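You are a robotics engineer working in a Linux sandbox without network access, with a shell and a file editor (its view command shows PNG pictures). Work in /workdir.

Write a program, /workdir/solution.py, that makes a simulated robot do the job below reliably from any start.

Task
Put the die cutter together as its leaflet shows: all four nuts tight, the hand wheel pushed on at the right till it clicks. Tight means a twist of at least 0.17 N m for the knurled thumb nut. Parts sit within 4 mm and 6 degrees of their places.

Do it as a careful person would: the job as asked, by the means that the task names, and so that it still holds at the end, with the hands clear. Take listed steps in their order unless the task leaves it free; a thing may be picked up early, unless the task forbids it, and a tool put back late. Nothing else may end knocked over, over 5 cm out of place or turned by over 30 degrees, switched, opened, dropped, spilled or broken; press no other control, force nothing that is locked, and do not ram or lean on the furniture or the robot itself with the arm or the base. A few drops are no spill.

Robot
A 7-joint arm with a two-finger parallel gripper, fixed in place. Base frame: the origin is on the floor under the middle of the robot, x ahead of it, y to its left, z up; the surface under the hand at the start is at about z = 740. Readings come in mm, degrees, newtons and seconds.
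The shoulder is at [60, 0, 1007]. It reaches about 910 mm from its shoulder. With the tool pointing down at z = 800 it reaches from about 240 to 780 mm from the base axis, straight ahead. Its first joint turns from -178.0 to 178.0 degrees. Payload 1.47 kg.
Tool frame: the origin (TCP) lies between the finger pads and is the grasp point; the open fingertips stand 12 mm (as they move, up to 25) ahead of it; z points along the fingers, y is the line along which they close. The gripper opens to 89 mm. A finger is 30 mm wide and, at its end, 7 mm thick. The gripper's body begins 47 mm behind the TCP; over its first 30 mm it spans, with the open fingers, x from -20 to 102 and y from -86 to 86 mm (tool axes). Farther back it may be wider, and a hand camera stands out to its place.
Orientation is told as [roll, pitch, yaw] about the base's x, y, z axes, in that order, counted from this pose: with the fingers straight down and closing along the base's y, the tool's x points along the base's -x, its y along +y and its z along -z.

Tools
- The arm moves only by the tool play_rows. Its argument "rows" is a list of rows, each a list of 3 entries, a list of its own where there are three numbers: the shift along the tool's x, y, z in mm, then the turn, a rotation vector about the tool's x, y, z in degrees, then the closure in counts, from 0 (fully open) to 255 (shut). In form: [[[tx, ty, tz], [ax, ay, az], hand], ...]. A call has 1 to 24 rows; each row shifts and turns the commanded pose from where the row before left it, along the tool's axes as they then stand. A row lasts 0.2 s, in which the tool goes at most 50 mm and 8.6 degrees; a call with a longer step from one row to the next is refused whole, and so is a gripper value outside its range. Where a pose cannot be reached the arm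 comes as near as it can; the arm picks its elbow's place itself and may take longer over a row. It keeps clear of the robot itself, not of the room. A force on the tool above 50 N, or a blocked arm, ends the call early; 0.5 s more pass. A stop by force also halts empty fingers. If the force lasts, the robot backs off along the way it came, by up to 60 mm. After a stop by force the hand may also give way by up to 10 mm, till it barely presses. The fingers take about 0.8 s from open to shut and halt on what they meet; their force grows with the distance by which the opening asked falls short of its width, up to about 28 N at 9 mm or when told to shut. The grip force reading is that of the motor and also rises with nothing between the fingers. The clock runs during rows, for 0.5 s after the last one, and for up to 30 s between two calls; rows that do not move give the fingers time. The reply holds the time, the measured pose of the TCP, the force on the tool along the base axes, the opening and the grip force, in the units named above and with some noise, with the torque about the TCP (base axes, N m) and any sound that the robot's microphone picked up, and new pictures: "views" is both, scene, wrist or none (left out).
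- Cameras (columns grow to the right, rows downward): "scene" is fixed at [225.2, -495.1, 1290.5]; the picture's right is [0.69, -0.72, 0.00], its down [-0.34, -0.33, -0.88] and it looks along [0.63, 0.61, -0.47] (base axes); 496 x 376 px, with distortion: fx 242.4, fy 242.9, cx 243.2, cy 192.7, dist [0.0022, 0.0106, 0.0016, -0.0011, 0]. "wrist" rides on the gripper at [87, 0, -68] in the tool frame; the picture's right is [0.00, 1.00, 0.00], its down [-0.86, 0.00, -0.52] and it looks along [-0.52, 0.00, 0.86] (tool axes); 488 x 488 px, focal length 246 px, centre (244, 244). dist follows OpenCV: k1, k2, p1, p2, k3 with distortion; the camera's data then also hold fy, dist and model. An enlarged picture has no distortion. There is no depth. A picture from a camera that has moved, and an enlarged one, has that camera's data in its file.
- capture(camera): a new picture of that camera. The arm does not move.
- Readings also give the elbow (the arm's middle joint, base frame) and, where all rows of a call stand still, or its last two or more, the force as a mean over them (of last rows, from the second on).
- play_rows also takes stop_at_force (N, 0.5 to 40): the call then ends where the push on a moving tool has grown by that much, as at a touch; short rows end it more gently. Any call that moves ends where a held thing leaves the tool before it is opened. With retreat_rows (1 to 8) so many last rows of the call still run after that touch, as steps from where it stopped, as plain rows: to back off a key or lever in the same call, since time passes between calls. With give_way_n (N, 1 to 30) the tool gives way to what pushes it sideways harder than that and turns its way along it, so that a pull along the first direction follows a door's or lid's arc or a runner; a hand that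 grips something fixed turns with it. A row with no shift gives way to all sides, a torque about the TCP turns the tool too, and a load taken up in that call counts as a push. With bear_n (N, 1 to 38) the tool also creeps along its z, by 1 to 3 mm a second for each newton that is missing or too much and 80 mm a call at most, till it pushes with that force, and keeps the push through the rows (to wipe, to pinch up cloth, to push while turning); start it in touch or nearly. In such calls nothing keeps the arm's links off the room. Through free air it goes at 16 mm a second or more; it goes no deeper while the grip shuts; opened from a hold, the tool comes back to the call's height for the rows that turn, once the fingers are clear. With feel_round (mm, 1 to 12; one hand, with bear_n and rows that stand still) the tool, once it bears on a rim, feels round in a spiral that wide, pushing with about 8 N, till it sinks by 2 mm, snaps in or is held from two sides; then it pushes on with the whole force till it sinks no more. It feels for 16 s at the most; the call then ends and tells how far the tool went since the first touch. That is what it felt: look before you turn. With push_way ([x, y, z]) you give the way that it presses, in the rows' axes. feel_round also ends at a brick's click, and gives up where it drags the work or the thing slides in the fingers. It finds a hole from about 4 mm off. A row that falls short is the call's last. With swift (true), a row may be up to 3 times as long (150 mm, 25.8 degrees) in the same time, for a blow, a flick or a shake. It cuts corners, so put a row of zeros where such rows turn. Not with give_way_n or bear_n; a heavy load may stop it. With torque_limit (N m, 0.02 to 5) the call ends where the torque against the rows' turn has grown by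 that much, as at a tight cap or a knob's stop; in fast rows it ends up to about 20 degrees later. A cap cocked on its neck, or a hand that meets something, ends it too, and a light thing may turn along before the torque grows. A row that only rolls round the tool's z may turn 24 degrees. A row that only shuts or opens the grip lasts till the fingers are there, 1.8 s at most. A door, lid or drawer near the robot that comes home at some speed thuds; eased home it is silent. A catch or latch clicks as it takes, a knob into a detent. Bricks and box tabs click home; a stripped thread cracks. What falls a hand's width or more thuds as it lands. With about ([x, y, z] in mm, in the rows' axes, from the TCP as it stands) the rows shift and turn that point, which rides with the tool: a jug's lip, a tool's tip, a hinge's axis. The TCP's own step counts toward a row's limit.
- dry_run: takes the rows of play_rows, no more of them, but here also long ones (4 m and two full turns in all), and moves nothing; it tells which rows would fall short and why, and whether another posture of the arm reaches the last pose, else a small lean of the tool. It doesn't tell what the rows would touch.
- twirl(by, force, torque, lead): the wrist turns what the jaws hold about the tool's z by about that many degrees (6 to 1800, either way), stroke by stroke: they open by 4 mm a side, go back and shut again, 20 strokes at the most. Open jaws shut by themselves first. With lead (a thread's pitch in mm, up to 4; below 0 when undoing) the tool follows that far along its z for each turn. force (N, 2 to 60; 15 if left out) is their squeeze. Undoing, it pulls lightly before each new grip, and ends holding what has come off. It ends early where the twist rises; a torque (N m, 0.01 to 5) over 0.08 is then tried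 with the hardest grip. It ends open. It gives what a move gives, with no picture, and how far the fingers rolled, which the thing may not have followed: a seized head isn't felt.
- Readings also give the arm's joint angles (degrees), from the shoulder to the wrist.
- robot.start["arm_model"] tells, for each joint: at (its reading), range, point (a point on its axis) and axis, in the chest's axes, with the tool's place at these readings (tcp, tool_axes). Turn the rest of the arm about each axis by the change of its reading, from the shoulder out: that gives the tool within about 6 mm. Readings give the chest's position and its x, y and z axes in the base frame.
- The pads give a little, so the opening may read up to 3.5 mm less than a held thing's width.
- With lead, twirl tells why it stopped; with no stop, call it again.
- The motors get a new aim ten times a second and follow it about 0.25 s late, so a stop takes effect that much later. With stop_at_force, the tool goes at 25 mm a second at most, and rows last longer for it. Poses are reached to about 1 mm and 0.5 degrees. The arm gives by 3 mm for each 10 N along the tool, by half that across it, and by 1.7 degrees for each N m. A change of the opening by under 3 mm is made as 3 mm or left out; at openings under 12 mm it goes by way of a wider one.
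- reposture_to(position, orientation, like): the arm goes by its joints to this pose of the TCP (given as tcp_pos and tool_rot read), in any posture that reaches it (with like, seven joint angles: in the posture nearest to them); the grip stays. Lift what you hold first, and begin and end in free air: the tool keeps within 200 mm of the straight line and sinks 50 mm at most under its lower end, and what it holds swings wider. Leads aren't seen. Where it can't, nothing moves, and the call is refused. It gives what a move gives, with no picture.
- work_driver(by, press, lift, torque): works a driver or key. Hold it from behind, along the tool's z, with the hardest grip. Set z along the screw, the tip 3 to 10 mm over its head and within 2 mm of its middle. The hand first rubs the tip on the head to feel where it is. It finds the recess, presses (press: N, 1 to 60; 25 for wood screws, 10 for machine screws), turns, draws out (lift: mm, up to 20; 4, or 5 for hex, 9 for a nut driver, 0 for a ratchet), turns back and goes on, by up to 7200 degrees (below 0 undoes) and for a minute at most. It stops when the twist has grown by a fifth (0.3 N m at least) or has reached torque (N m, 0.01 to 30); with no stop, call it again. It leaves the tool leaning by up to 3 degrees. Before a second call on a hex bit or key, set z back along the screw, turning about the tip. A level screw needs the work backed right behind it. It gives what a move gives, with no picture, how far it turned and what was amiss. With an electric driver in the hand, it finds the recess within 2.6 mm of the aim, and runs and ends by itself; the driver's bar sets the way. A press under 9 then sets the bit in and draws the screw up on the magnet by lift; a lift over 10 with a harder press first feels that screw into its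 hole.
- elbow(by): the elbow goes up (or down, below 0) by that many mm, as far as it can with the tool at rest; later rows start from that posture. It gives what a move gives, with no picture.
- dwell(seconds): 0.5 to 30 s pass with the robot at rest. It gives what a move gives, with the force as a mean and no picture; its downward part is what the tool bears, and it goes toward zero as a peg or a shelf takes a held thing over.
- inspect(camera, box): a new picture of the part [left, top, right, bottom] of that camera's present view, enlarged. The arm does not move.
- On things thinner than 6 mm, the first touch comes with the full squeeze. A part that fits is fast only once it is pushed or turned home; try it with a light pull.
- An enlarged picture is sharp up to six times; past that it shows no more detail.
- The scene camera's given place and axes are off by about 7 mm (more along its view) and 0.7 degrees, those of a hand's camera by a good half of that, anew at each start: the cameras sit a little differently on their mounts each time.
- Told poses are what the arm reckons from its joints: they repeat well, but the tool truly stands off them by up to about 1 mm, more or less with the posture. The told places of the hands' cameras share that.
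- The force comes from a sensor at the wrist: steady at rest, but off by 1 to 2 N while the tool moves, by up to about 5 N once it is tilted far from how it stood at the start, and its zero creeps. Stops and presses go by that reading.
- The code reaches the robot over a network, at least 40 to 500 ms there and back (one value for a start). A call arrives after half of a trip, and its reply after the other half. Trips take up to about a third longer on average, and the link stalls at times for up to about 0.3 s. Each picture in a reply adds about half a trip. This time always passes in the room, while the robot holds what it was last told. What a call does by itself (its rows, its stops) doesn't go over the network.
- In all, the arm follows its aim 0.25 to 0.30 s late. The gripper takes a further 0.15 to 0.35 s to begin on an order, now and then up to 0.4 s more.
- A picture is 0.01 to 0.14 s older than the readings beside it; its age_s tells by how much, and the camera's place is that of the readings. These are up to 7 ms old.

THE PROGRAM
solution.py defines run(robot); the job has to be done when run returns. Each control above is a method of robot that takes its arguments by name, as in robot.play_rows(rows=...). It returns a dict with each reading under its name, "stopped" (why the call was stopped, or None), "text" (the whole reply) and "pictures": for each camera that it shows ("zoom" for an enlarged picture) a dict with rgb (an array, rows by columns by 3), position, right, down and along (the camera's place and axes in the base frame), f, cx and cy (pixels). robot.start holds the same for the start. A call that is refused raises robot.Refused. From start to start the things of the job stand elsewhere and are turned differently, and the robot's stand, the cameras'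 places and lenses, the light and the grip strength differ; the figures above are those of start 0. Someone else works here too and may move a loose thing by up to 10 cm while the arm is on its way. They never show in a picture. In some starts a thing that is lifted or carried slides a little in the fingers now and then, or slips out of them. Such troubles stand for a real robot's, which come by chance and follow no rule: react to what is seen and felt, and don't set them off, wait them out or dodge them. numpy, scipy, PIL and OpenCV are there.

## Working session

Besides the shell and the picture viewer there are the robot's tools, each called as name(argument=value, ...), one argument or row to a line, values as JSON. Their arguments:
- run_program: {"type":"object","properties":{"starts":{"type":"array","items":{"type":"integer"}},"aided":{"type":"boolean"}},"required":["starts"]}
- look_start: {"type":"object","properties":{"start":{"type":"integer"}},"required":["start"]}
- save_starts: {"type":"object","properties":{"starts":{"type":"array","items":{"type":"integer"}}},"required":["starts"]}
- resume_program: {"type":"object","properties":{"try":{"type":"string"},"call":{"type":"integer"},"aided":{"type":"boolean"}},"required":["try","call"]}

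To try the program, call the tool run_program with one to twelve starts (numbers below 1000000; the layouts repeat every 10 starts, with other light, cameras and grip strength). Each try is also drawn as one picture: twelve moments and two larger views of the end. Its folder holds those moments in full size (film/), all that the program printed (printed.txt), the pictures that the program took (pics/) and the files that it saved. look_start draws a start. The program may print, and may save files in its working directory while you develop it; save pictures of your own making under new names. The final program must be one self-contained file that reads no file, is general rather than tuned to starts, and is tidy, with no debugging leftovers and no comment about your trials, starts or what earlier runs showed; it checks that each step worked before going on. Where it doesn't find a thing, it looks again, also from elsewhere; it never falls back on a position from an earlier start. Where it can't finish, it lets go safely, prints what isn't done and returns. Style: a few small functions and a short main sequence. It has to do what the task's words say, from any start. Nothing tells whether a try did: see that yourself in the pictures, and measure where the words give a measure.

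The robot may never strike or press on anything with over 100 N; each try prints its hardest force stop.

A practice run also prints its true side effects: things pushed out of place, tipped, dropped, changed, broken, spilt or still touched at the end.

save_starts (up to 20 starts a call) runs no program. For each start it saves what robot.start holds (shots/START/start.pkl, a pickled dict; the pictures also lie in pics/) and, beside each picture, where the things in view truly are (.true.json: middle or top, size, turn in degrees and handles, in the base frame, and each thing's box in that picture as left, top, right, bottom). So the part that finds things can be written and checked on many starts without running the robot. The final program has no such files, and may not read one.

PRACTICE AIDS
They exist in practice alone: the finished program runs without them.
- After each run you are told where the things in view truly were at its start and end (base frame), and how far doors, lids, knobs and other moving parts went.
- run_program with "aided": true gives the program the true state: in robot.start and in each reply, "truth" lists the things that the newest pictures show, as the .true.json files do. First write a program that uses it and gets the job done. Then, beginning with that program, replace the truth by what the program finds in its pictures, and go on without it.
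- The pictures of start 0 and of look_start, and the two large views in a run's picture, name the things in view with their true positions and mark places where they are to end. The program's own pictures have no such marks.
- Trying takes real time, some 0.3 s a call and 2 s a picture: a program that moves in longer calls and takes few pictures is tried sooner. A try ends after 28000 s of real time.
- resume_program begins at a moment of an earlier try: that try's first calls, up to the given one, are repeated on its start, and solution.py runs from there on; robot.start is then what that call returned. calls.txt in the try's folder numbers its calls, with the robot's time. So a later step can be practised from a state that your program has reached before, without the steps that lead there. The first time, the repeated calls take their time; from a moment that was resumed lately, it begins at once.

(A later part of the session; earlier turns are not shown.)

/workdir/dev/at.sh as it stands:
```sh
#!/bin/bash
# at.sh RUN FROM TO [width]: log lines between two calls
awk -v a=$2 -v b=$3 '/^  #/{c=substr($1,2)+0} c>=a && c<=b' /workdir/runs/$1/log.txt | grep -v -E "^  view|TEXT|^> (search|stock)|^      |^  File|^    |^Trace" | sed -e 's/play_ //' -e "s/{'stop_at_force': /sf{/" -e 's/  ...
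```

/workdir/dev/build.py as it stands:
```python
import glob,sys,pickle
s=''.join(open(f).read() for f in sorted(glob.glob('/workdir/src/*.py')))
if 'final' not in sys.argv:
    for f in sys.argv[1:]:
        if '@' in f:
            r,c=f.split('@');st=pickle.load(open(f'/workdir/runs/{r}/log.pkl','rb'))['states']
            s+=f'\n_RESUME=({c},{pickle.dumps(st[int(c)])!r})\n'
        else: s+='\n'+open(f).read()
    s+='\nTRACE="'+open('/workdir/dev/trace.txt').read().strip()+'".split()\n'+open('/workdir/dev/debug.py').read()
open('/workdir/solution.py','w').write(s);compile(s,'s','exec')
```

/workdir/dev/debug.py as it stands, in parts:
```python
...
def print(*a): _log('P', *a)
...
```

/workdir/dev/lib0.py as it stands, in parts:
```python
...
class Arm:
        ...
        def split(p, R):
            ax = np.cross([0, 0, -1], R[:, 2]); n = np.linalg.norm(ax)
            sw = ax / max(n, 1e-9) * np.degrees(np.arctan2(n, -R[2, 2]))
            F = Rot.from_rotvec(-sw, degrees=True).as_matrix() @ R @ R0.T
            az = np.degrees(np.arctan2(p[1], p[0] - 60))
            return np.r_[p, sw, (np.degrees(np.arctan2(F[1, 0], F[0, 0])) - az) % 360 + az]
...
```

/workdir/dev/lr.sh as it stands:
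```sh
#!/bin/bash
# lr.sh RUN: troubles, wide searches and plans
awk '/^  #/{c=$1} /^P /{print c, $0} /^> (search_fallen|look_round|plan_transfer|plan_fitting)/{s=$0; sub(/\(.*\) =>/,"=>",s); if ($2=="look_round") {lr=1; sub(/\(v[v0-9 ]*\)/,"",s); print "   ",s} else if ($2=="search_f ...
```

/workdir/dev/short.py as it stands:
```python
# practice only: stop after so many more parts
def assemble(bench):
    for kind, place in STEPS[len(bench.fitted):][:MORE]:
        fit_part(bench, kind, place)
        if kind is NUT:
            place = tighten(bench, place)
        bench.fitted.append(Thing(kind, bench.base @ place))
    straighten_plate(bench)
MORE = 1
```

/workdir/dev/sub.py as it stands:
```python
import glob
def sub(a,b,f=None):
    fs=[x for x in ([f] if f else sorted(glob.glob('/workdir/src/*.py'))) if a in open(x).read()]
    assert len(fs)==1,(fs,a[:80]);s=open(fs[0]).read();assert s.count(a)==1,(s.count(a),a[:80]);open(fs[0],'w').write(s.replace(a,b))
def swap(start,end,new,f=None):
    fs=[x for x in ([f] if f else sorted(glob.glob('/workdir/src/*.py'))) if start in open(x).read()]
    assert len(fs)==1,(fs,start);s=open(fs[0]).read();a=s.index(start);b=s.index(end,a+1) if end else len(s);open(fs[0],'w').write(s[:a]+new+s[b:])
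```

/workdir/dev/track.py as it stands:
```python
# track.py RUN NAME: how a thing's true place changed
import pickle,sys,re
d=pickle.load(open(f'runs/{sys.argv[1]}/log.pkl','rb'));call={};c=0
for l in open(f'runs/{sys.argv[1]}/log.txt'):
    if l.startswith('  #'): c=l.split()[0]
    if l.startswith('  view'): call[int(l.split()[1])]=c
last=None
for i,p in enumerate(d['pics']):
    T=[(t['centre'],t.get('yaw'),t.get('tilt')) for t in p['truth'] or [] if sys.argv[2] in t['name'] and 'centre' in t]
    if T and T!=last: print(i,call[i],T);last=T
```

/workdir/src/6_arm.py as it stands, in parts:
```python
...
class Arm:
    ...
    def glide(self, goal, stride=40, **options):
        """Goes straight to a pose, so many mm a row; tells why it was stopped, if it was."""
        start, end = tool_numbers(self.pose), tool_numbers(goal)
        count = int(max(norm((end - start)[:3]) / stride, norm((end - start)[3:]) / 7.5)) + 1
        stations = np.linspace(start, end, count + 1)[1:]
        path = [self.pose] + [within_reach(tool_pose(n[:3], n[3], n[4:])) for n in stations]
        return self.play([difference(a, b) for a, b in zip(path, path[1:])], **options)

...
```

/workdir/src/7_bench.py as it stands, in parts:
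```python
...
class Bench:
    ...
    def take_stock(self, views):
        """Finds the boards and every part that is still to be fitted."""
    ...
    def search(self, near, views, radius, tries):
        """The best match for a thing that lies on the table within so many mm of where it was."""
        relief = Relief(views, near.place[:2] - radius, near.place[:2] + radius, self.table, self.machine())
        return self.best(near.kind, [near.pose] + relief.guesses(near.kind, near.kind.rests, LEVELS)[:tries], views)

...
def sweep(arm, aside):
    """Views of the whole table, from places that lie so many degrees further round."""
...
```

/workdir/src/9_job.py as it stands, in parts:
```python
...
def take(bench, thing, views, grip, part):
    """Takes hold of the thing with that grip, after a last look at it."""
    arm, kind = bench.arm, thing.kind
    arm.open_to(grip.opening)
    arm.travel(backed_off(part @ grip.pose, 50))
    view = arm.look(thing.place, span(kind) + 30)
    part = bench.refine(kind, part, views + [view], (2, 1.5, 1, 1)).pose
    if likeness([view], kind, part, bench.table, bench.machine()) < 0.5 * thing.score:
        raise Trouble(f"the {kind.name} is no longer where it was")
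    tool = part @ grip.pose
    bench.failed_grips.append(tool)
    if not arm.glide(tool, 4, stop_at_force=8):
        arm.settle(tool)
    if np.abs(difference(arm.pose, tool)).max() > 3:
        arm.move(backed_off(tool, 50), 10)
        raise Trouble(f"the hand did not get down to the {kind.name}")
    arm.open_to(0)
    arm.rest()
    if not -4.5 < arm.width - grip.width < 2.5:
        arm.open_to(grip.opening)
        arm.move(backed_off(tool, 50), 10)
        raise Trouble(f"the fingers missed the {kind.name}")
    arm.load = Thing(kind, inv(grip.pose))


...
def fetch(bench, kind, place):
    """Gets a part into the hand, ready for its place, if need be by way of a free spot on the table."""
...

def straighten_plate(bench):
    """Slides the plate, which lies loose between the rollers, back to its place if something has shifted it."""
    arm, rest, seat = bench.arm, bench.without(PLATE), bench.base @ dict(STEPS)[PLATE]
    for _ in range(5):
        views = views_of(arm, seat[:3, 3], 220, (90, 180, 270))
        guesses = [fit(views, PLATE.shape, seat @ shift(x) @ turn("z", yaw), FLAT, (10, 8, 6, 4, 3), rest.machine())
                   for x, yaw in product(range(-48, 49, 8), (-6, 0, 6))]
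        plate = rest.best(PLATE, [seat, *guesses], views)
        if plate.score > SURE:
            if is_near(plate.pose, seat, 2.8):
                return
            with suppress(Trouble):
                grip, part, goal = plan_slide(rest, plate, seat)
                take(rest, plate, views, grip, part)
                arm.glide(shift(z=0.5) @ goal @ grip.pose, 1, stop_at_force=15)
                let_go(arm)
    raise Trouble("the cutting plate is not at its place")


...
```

```bash
cd /workdir && bash dev/at.sh 026_start207 375 402 230 | grep -v "^> best" | tail -34; echo; bash dev/at.sh 026_start203 218 232 200 | grep -v "^> best"
```

```text
 #376 t588 8 [717.5,-33.7,922.0] [0.0,0.2,-61.2] F [0.0,-0.2,-0.9] w 88.5 | J [-14,42,18,65,-12,74,-116]
 #377 t588 1 [717.5,-33.8,921.8] [0.0,0.2,-61.4] F [0.2,0.1,-0.3] w 88.5 | J [-14,42,18,65,-12,74,-116]
 #379 t599 23 [749.8,-0.3,921.7] [0.0,0.0,132.2] F [0.2,0.1,0.0] w 88.5 | J [4,52,-9,47,7,81,45]
 #380 t600 1 [749.8,-0.4,921.6] [0.0,0.0,132.3] F [0.2,0.5,0.0] w 88.5 | J [4,52,-9,47,7,81,45]
 #382 t603 13 [713.3,2.2,921.8] [-0.2,0.0,-137.3] F [0.7,0.0,-0.1] w 88.5 | J [-4,40,6,68,-4,72,-41]
 #383 t604 1 [713.4,2.2,921.6] [-0.2,0.0,-137.4] F [0.4,0.3,-0.3] w 88.5 | J [-4,40,6,68,-4,73,-41]
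> make_sure ( short block[743.1 -31.9 748.5 90.2 0.3 67.8]s0.80 (v82 v83 v84 v85 v86 v87 v88)) => short block[743.2 -31.9 748.5 89.6 0.2 67.9]s0.84
> look_round ( short block[756.8 -13. 895.2 -179.8 -0.1 -80.9]s0.00) => (short block[743.2 -31.9 748.5 89.6 0.2 67.9]s0.84 (v82 v83 v84 v85 v86 v87 v88))
> locate ( short block) => (short block[743.2 -31.9 748.5 89.6 0.2 67.9]s0.84 (v82 v83 v84 v85 v86 v87 v88))
> plan_fitting ( short block[743.2 -31.9 748.5 89.6 0.2 67.9]s0.84 [615.2 19.8 816.5 -0. -0. -0.1]) => None
> plan_transfer ( short block[743.2 -31.9 748.5 89.6 0.2 67.9]s0.84 move) => (grip(w76 b13.0 [0. 10.7 8.5 90. -90. 0. ]) [743.2 -31.9 748.5 89.6 0.2 67.9] [370. 20. 747. 90. 0. 3.7])
 #385 t607 1 [713.4,2.1,921.7] [-0.2,0.0,-137.4] F [0.5,0.3,-0.3] w 88.5 | J [-4,40,6,68,-4,73,-41]
 #386 t609 9 [750.1,-33.3,922.5] [0.3,0.3,157.7] F [0.6,0.3,-0.3] w 88.5 | J [0,52,-6,46,4,81,18]
 #387 t611 3 [751.8,-35.0,810.6] [0.2,0.6,157.8] F [0.4,0.3,0.0] w 88.5 | J [0,56,-5,59,4,65,18]
 #388 t612 1 [751.9,-34.6,810.8] [0.2,0.6,157.8] F [0.3,0.3,0.1] w 88.5 | J [0,56,-5,59,4,65,18]
> likeness take short block 0.87 
 #390 t616 13 sf{8} [752.9,-32.0,763.9] [-0.4,0.0,158.0] F [-1.3,1.9,6.1] w 89.7 | J [0,60,-4,59,5,61,17]
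 #391 t616 1 [753.2,-32.2,763.7] [-0.4,-0.1,157.9] F [0.8,3.8,10.3] w 89.7 | J [0,60,-4,58,5,61,17]
 #392 t617 1 [751.7,-40.0,760.5] [-0.3,-0.2,157.8] F [0.1,-0.4,11.8] w 88.9 | J [-1,60,-4,59,5,61,17]
 #393 t618 1 [750.9,-33.6,756.8] [0.6,-0.2,157.4] F [3.1,-2.0,9.8] w 87.0 | J [0,61,-5,59,4,61,18]
 #394 t624 1 [750.9,-34.9,764.1] [1.6,0.0,157.6] F [-2.1,-1.6,19.4] w 23.6 | J [0,61,-6,58,4,62,18]
 #395 t625 2 [750.9,-34.9,764.1] [1.6,0.0,157.6] F [-2.0,-1.6,19.3] w 23.6 | J [0,61,-6,58,4,62,18]
 #396 t627 1 [751.2,-35.0,764.3] [1.5,0.1,157.6] F [0.2,-1.1,1.5] w 88.9 | J [0,60,-6,58,4,62,18]
 #397 t629 5 [746.0,-32.6,790.8] [0.2,-1.8,158.1] F [0.2,0.2,0.0] w 88.2 | J [0,58,-4,58,5,66,17]
! take TROUBLE the arm did not get where it was sent
P Trying again: the arm did not get where it was sent.
 #398 t630 4 [740.4,-33.1,922.7] [0.3,-1.9,158.1] F [0.6,0.3,-0.4] w 88.2 | J [-1,52,-5,47,4,83,18]
 #399 t632 4 [645.0,52.7,922.6] [-0.2,0.0,136.8] F [0.1,0.1,-0.4] w 88.2 | J [12,25,-8,92,4,64,46]
 #400 t633 1 [645.9,53.5,923.4] [-0.2,-0.1,137.0] F [0.4,0.4,-0.3] w 88.2 | J [12,25,-8,91,4,64,46]
 #401 t633 1 [645.9,53.5,923.4] [-0.2,-0.1,137.0] F [0.4,0.4,-0.3] w 88.2 | J [12,25,-8,91,4,64,46]

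 #219 t352 13 sf{8} [733.2,270.0,775.8] [-0.2,5.6,180.0] F [0.1,-0.1,0.1] w 70.8 | J [28,63,-10,53,8,59,19]
 #220 t354 1 [733.1,269.8,775.6] [-0.2,5.6,180.0] F [-0.2,-0.3,0.2] w 58.0 | J [28,64,-10,53,8,59,19]
 #221 t356 2 [733.1,269.8,775.6] [-0.2,5.6,180.0] F [0.1,-0.2,0.1] w 58.0 | J [28,64,-10,53,8,59,19]
> take ( cutting plate[734.3 270.4 758.8 -179.7 -0.2 179.9]s0.89 (v47 v48) grip(w58 b8.6 [-1.7 0. 16.1 180. -6. -0. ]) [734.3 270.4 758.8 -0.3 0.2 -0.1]) => None
 #222 t358 7 sf{20} [732.6,269.8,805.9] [-0.2,5.6,180.0] F [0.2,-0.2,-0.7] w 58.0 | J [28,61,-10,52,8,62,19]
 #223 t360 6 [726.4,268.4,906.5] [-0.2,5.5,180.0] F [-0.1,0.2,-0.5] w 58.0 | J [27,55,-11,46,7,74,20]
 #224 t363 11 [612.7,80.4,906.4] [0.1,5.8,180.0] F [0.3,-0.2,-0.9] w 58.0 | J [26,17,-19,108,6,50,5]
 #225 t364 1 [614.3,80.0,896.6] [-0.1,6.3,180.0] F [0.5,0.0,-0.4] w 58.0 | J [26,18,-18,109,6,48,4]
 #226 t365 1 [614.3,79.8,896.6] [-0.1,6.3,180.0] F [0.3,-0.2,-0.5] w 58.0 | J [26,18,-18,109,6,48,4]
> see_load () => [0.4 -0.1 17.2 -180. -6.1 0. ]
> slide cutting plate [-0.5 0.1 -0.9 -0. 0.1 -0. ] s0.87 grip 27.4
 #228 t366 1 [614.3,79.7,896.6] [-0.1,6.3,180.0] F [0.2,-0.2,-0.6] w 58.0 | J [26,18,-18,109,6,48,4]
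! line_up TROUBLE the cutting plate sits askew in the fingers
! lower_on TROUBLE the cutting plate sits askew in the fingers
P Trying again: the cutting plate sits askew in the fingers.
 #230 t367 1 [614.2,79.9,907.9] [-0.1,6.3,180.0] F [0.3,-0.2,-0.6] w 58.0 | J [26,17,-19,108,6,50,4]
 #231 t371 14 [369.5,189.7,905.6] [-0.1,6.2,-156.9] F [0.7,-0.4,-0.7] w 58.0 | J [39,-21,-7,150,-5,45,13]
 #232 t373 5 [368.7,187.4,810.2] [0.0,6.4,-156.9] F [0.4,-0.2,-0.8] w 58.0 | J [39,-7,-8,156,-4,24,12]
```

```bash
cd /workdir && python dev/track.py 026_start207 'short bearing block' | sed -n 1,14p | cut -c1-160; python - <<'E'
from PIL import Image
import glob
fs=sorted(glob.glob('runs/026_start207/pics/*.png'),key=lambda x:int(x.split('/')[-1].split('_')[0]))
print(len(fs),[f.split('/')[-1] for f in fs[82:93]])
E
python dev/lv.py 3 0.85 026_start207:87,88,89 2>&1 | tail -3
```

```text
0 #3 [([769.0, -11.0, 758.0], -80.0, 0), ([384.0, 304.0, 758.0], -28.0, 0)]
67 #309 [([768.0, -12.0, 758.0], -81.0, 0), ([384.0, 304.0, 758.0], -28.0, 0)]
77 #349 [([743.0, -30.0, 747.0], -19.0, 90), ([384.0, 304.0, 758.0], -28.0, 0)]
90 #401 [([776.0, 37.0, 747.0], 157.0, 90), ([384.0, 304.0, 758.0], -28.0, 0)]
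100 #440 [([370.0, 22.0, 796.0], 64.0, 90), ([384.0, 304.0, 758.0], -28.0, 0)]
101 #451 [([370.0, 21.0, 747.0], 93.0, 90), ([384.0, 304.0, 758.0], -28.0, 0)]
104 #472 [([370.0, 20.0, 808.0], -86.0, 1), ([384.0, 304.0, 758.0], -28.0, 0)]
105 #485 [([371.0, 19.0, 758.0], -85.0, 0), ([384.0, 304.0, 758.0], -28.0, 0)]
108 #503 [([614.0, 21.0, 892.0], -90.0, 1), ([384.0, 304.0, 758.0], -28.0, 0)]
110 #518 [([614.0, 21.0, 816.0], -90.0, 0), ([384.0, 304.0, 758.0], -28.0, 0)]
115 #543 [([614.0, 21.0, 816.0], -90.0, 0), ([616.0, -61.0, 895.0], -90.0, 1)]
117 #558 [([614.0, 21.0, 816.0], -90.0, 0), ([615.0, -60.0, 816.0], -90.0, 0)]
124 #597 [([615.0, 21.0, 816.0], -90.0, 0), ([615.0, -60.0, 816.0], -90.0, 0)]
199 ['400_zoom.png', '403_zoom.png', '408_zoom.png', '411_zoom.png', '414_zoom.png', '417_zoom.png', '420_zoom.png', '423_zoom.png', '427_zoom.png', '432_zoom.png', '445_zoom.png']
```

View /workdir/tmp/m.png

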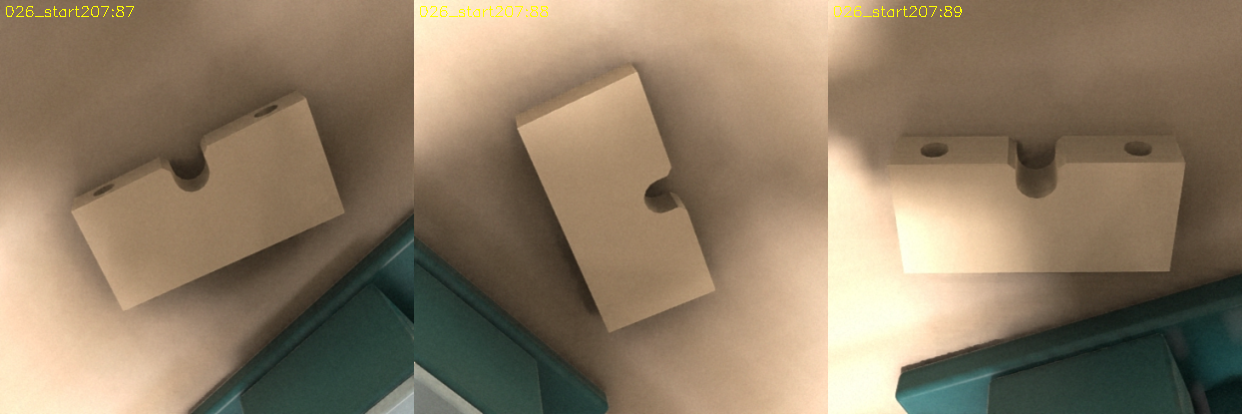

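```bash
cd /workdir && python - <<'E'
import re,glob,numpy as np
out=[]
for f in sorted(glob.glob('runs/02[2346]_*/log.txt')):
    L=[l for l in open(f) if l.startswith('  #')]
    for a,b in zip(L,L[1:]):
        if "'stop_at_force': 8}" in b:
            F=lambda l:np.array(eval(re.search(r'F (\[[^\]]*\])',l).group(1).replace('  ',' ')))
            try: out.append((np.linalg.norm(F(b)-F(a)),'STOP' in b,f[5:17],b.split()[0]))
            except Exception as e: pass
out.sort(reverse=True);print(len(out));print(np.percentile([o[0] for o in out],[50,90,99]))
for o in out[:12]: print(round(o[0],1),*o[1:])
print([o[2:] for o in out if o[1]])
E
grep -n "take_stock\|capture" runs/025_start41/calls.txt | sed -n '20,26p'; sed -n '404,440p' runs/025_start41/calls.txt | awk '{print $1,$4}' | tr '\n' ' '
```

```text
573
[0.31622777 0.6164414  0.99554977]
6.4 False 026_start207 #390
2.8 False 023_start106 #908
1.1 False 026_start206 #413
1.1 False 023_start108 #816
1.0 False 022_start37/ #634
1.0 False 026_start206 #216
1.0 False 026_start208 #98
0.9 False 026_start207 #694
0.9 False 026_start207 #535
0.9 False 026_start208 #708
0.9 False 023_start108 #487
0.9 False 023_start108 #970
[('023_start109', '#661'), ('023_start109', '#485'), ('023_start109', '#913'), ('023_start109', '#787'), ('023_start109', '#699'), ('023_start109', '#573'), ('023_start109', '#535'), ('023_start109', '#737'), ('023_start109', '#825'), ('023_start109', '#863'), ('023_start109', '#611')]
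65:65 92.4 s capture
404 play_rows 405 play_rows 406 inspect 407 play_rows 408 play_rows 409 play_rows 410 play_rows 411 play_rows 412 inspect 413 play_rows 414 play_rows 415 play_rows 416 play_rows 417 play_rows 418 play_rows 419 play_rows 420 play_rows 421 inspect 422 play_rows 423 inspect 424 play_rows 425 play_rows 426 play_rows 427 play_rows 428 play_rows 429 play_rows 430 play_rows 431 play_rows 432 play_rows 433 play_rows 434 play_rows 435 play_rows 436 play_rows 437 inspect 438 play_rows 439 play_rows 440 inspect 
```

```bash
cd /workdir && python - <<'E'
import sys; sys.path.insert(0,'dev')
from sub import *
sub('arm.glide(tool, 4, stop_at_force=8)','arm.glide(tool, 4, stop_at_force=4)')
E
sed -n '470,505p' runs/025_start41/calls.txt | awk '{print $1,$4}' | tr '\n' ' '; python dev/build.py dev/short.py 026_start41@470 && echo built
```

```text
470 inspect 471 play_rows 472 play_rows 473 inspect 474 play_rows 475 play_rows 476 inspect 477 play_rows 478 play_rows 479 inspect 480 play_rows 481 play_rows 482 inspect 483 play_rows 484 play_rows 485 inspect 486 play_rows 487 play_rows 488 inspect 489 play_rows 490 play_rows 491 inspect 492 play_rows 493 play_rows 494 inspect 495 play_rows 496 play_rows 497 inspect 498 play_rows 499 play_rows 500 inspect 501 play_rows 502 play_rows 503 inspect 504 play_rows 505 play_rows built
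```

resume_program(
  try="025_start41",
  call=520,
  aided=true,
)

```text
start 41: the program ran to its end; ended at 1294 s after 172 calls; force stops 0; side effects: none; picture: runs/027_start41/film.png
truly, at the start (base frame, mm): tall bearing block middle [405.0, -161.0, 763.0], turned -78.0 degrees; tall bearing block middle [371.0, 166.0, 763.0], turned 120.0 degrees; short bearing block middle [775.0, -54.0, 758.0], turned -158.0 degrees; short bearing block middle [571.0, 298.0, 766.0], turned 37.0 degrees; bearing cap middle [766.0, 38.0, 746.0], turned 144.0 degrees; bearing cap middle [669.0, 397.0, 752.0], turned 30.0 degrees; cutting plate middle [735.0, 170.0, 759.0], turned -90.0 degrees; top bridge middle [828.0, 307.0, 760.0], turned -21.0 degrees; black drive roller middle [720.0, -220.0, 762.0], turned -6.0 degrees; steel top roller middle [785.0, -219.0, 762.0], turned -6.0 degrees; hand wheel middle [648.0, -214.0, 775.0], turned -79.0 degrees; knurled thumb nut middle [492.0, -34.0, 747.0], turned 43.0 degrees; knurled thumb nut middle [442.0, -232.0, 747.0], turned 128.0 degrees; knurled thumb nut middle [454.0, -310.0, 747.0], turned -55.0 degrees; knurled thumb nut middle [552.0, -286.0, 755.0], turned 152.0 degrees
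truly, at the end (base frame, mm): tall bearing block middle [615.0, 22.0, 775.0], turned 90.0 degrees; short bearing block middle [615.0, 21.0, 816.0], turned -90.0 degrees; short bearing block middle [615.0, -61.0, 816.0], turned 90.0 degrees; bearing cap middle [615.0, 21.0, 841.0], turned 90.0 degrees; bearing cap middle [615.0, -60.0, 841.0], turned 90.0 degrees; cutting plate middle [615.0, -20.0, 809.0], turned -90.0 degrees; top bridge middle [828.0, 307.0, 760.0], turned -21.0 degrees; black drive roller middle [615.0, -27.0, 792.0], turned 0.0 degrees; steel top roller middle [615.0, -21.0, 829.0], turned 180.0 degrees; hand wheel middle [647.0, -214.0, 775.0], turned -78.0 degrees; knurled thumb nut middle [492.0, -34.0, 747.0], turned 43.0 degrees; knurled thumb nut middle [442.0, -232.0, 747.0], turned 128.0 degrees; narrow parts board middle [685.0, -218.0, 745.0], turned -96.0 degrees; wide parts board middle [675.0, 245.0, 748.0], turned -90.0 degrees
```

```bash
cd /workdir; bash dev/lr.sh 027_start41 220 | head; grep -E "^> (plan_|take|locate)|^P " runs/027_start41/log.txt | sed -e 's/  */ /g' | cut -c1-250; python dev/track.py 027_start41 'bearing cap' | cut -c1-130
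```

```text
 > search => cap[892 11 759 91 2 149]s0.31 cpu5
 > search_fallen => cap[862 31 793 97 -87 28]s0.39 cpu77
 > look_round => (cap[863 31 796 -116 88 -161]s0.41 ) cpu94
 > plan_transfer => None cpu3
> locate ( cap) => (cap[749.6 456. 746.2 0.1 -0.1 -31.3]s0.96 (v29 v30)) cpu119
> plan_fitting ( cap[749.6 456. 746.2 0.1 -0.1 -31.3]s0.96 [613.8 -61.1 841. 0. 0. -0. ]) => None cpu0
> plan_transfer ( cap[749.6 456. 746.2 0.1 -0.1 -31.3]s0.96 move) => None cpu3
> plan_transfer ( cap[749.6 456. 746.2 0.1 -0.1 -31.3]s0.96 reach) => (grip(w76 b7.1 [ -0. -3.9 18.1 -180. -45. 90. ]) [749.6 456. 746.2 0.1 -0.1 -31.3] [380. 170. 746. 0. 0. 28.]) cpu6
> take ( cap[749.6 456. 746.2 0.1 -0.1 -31.3]s0.96 (v29 v30) grip(w76 b7.1 [ -0. -3.9 18.1 -180. -45. 90. ]) [749.6 456. 746.2 0.1 -0.1 -31.3]) => None cpu0
> locate ( cap) => (cap[ 380.2 170.2 746.9 -2. -0.2 -152.2]s0.95 (v33 v34)) cpu1
> plan_fitting ( cap[ 380.2 170.2 746.9 -2. -0.2 -152.2]s0.95 [613.8 -61.1 841. 0. 0. -0. ]) => (grip(w14 b9.5 [ 0. -0. 21.5 180. 0. -0. ]) [380.2 170.2 746.9 2. 0.2 27.8] None) cpu0
> take ( cap[ 380.2 170.2 746.9 -2. -0.2 -152.2]s0.95 (v33 v34) grip(w14 b9.5 [ 0. -0. 21.5 180. 0. -0. ]) [380.2 170.2 746.9 2. 0.2 27.8]) => None cpu0
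0 #472 [([615.0, 21.0, 841.0], 90.0, 0), ([750.0, 456.0, 746.0], 59.0, 0)]
32 #581 [([615.0, 21.0, 841.0], 90.0, 0), ([381.0, 170.0, 795.0], 118.0, 0)]
33 #594 [([615.0, 21.0, 841.0], 90.0, 0), ([381.0, 170.0, 746.0], 118.0, 0)]
36 #613 [([615.0, 21.0, 841.0], 90.0, 0), ([614.0, -61.0, 883.0], 90.0, 0)]
38 #628 [([615.0, 21.0, 841.0], 90.0, 0), ([615.0, -60.0, 841.0], 90.0, 0)]
```

```bash
cd /workdir && python - <<'E'
import sys; sys.path.insert(0,'dev')
from sub import *
sub('''                straighten_plate(bench)
            fetch(bench, kind, place)
''','''                straighten_plate(bench)
            if attempt % 5 == 4:
                bench.take_stock(sweep(bench.arm, 3))
            fetch(bench, kind, place)
''')
E
python dev/build.py
```

```text
(no output)
```

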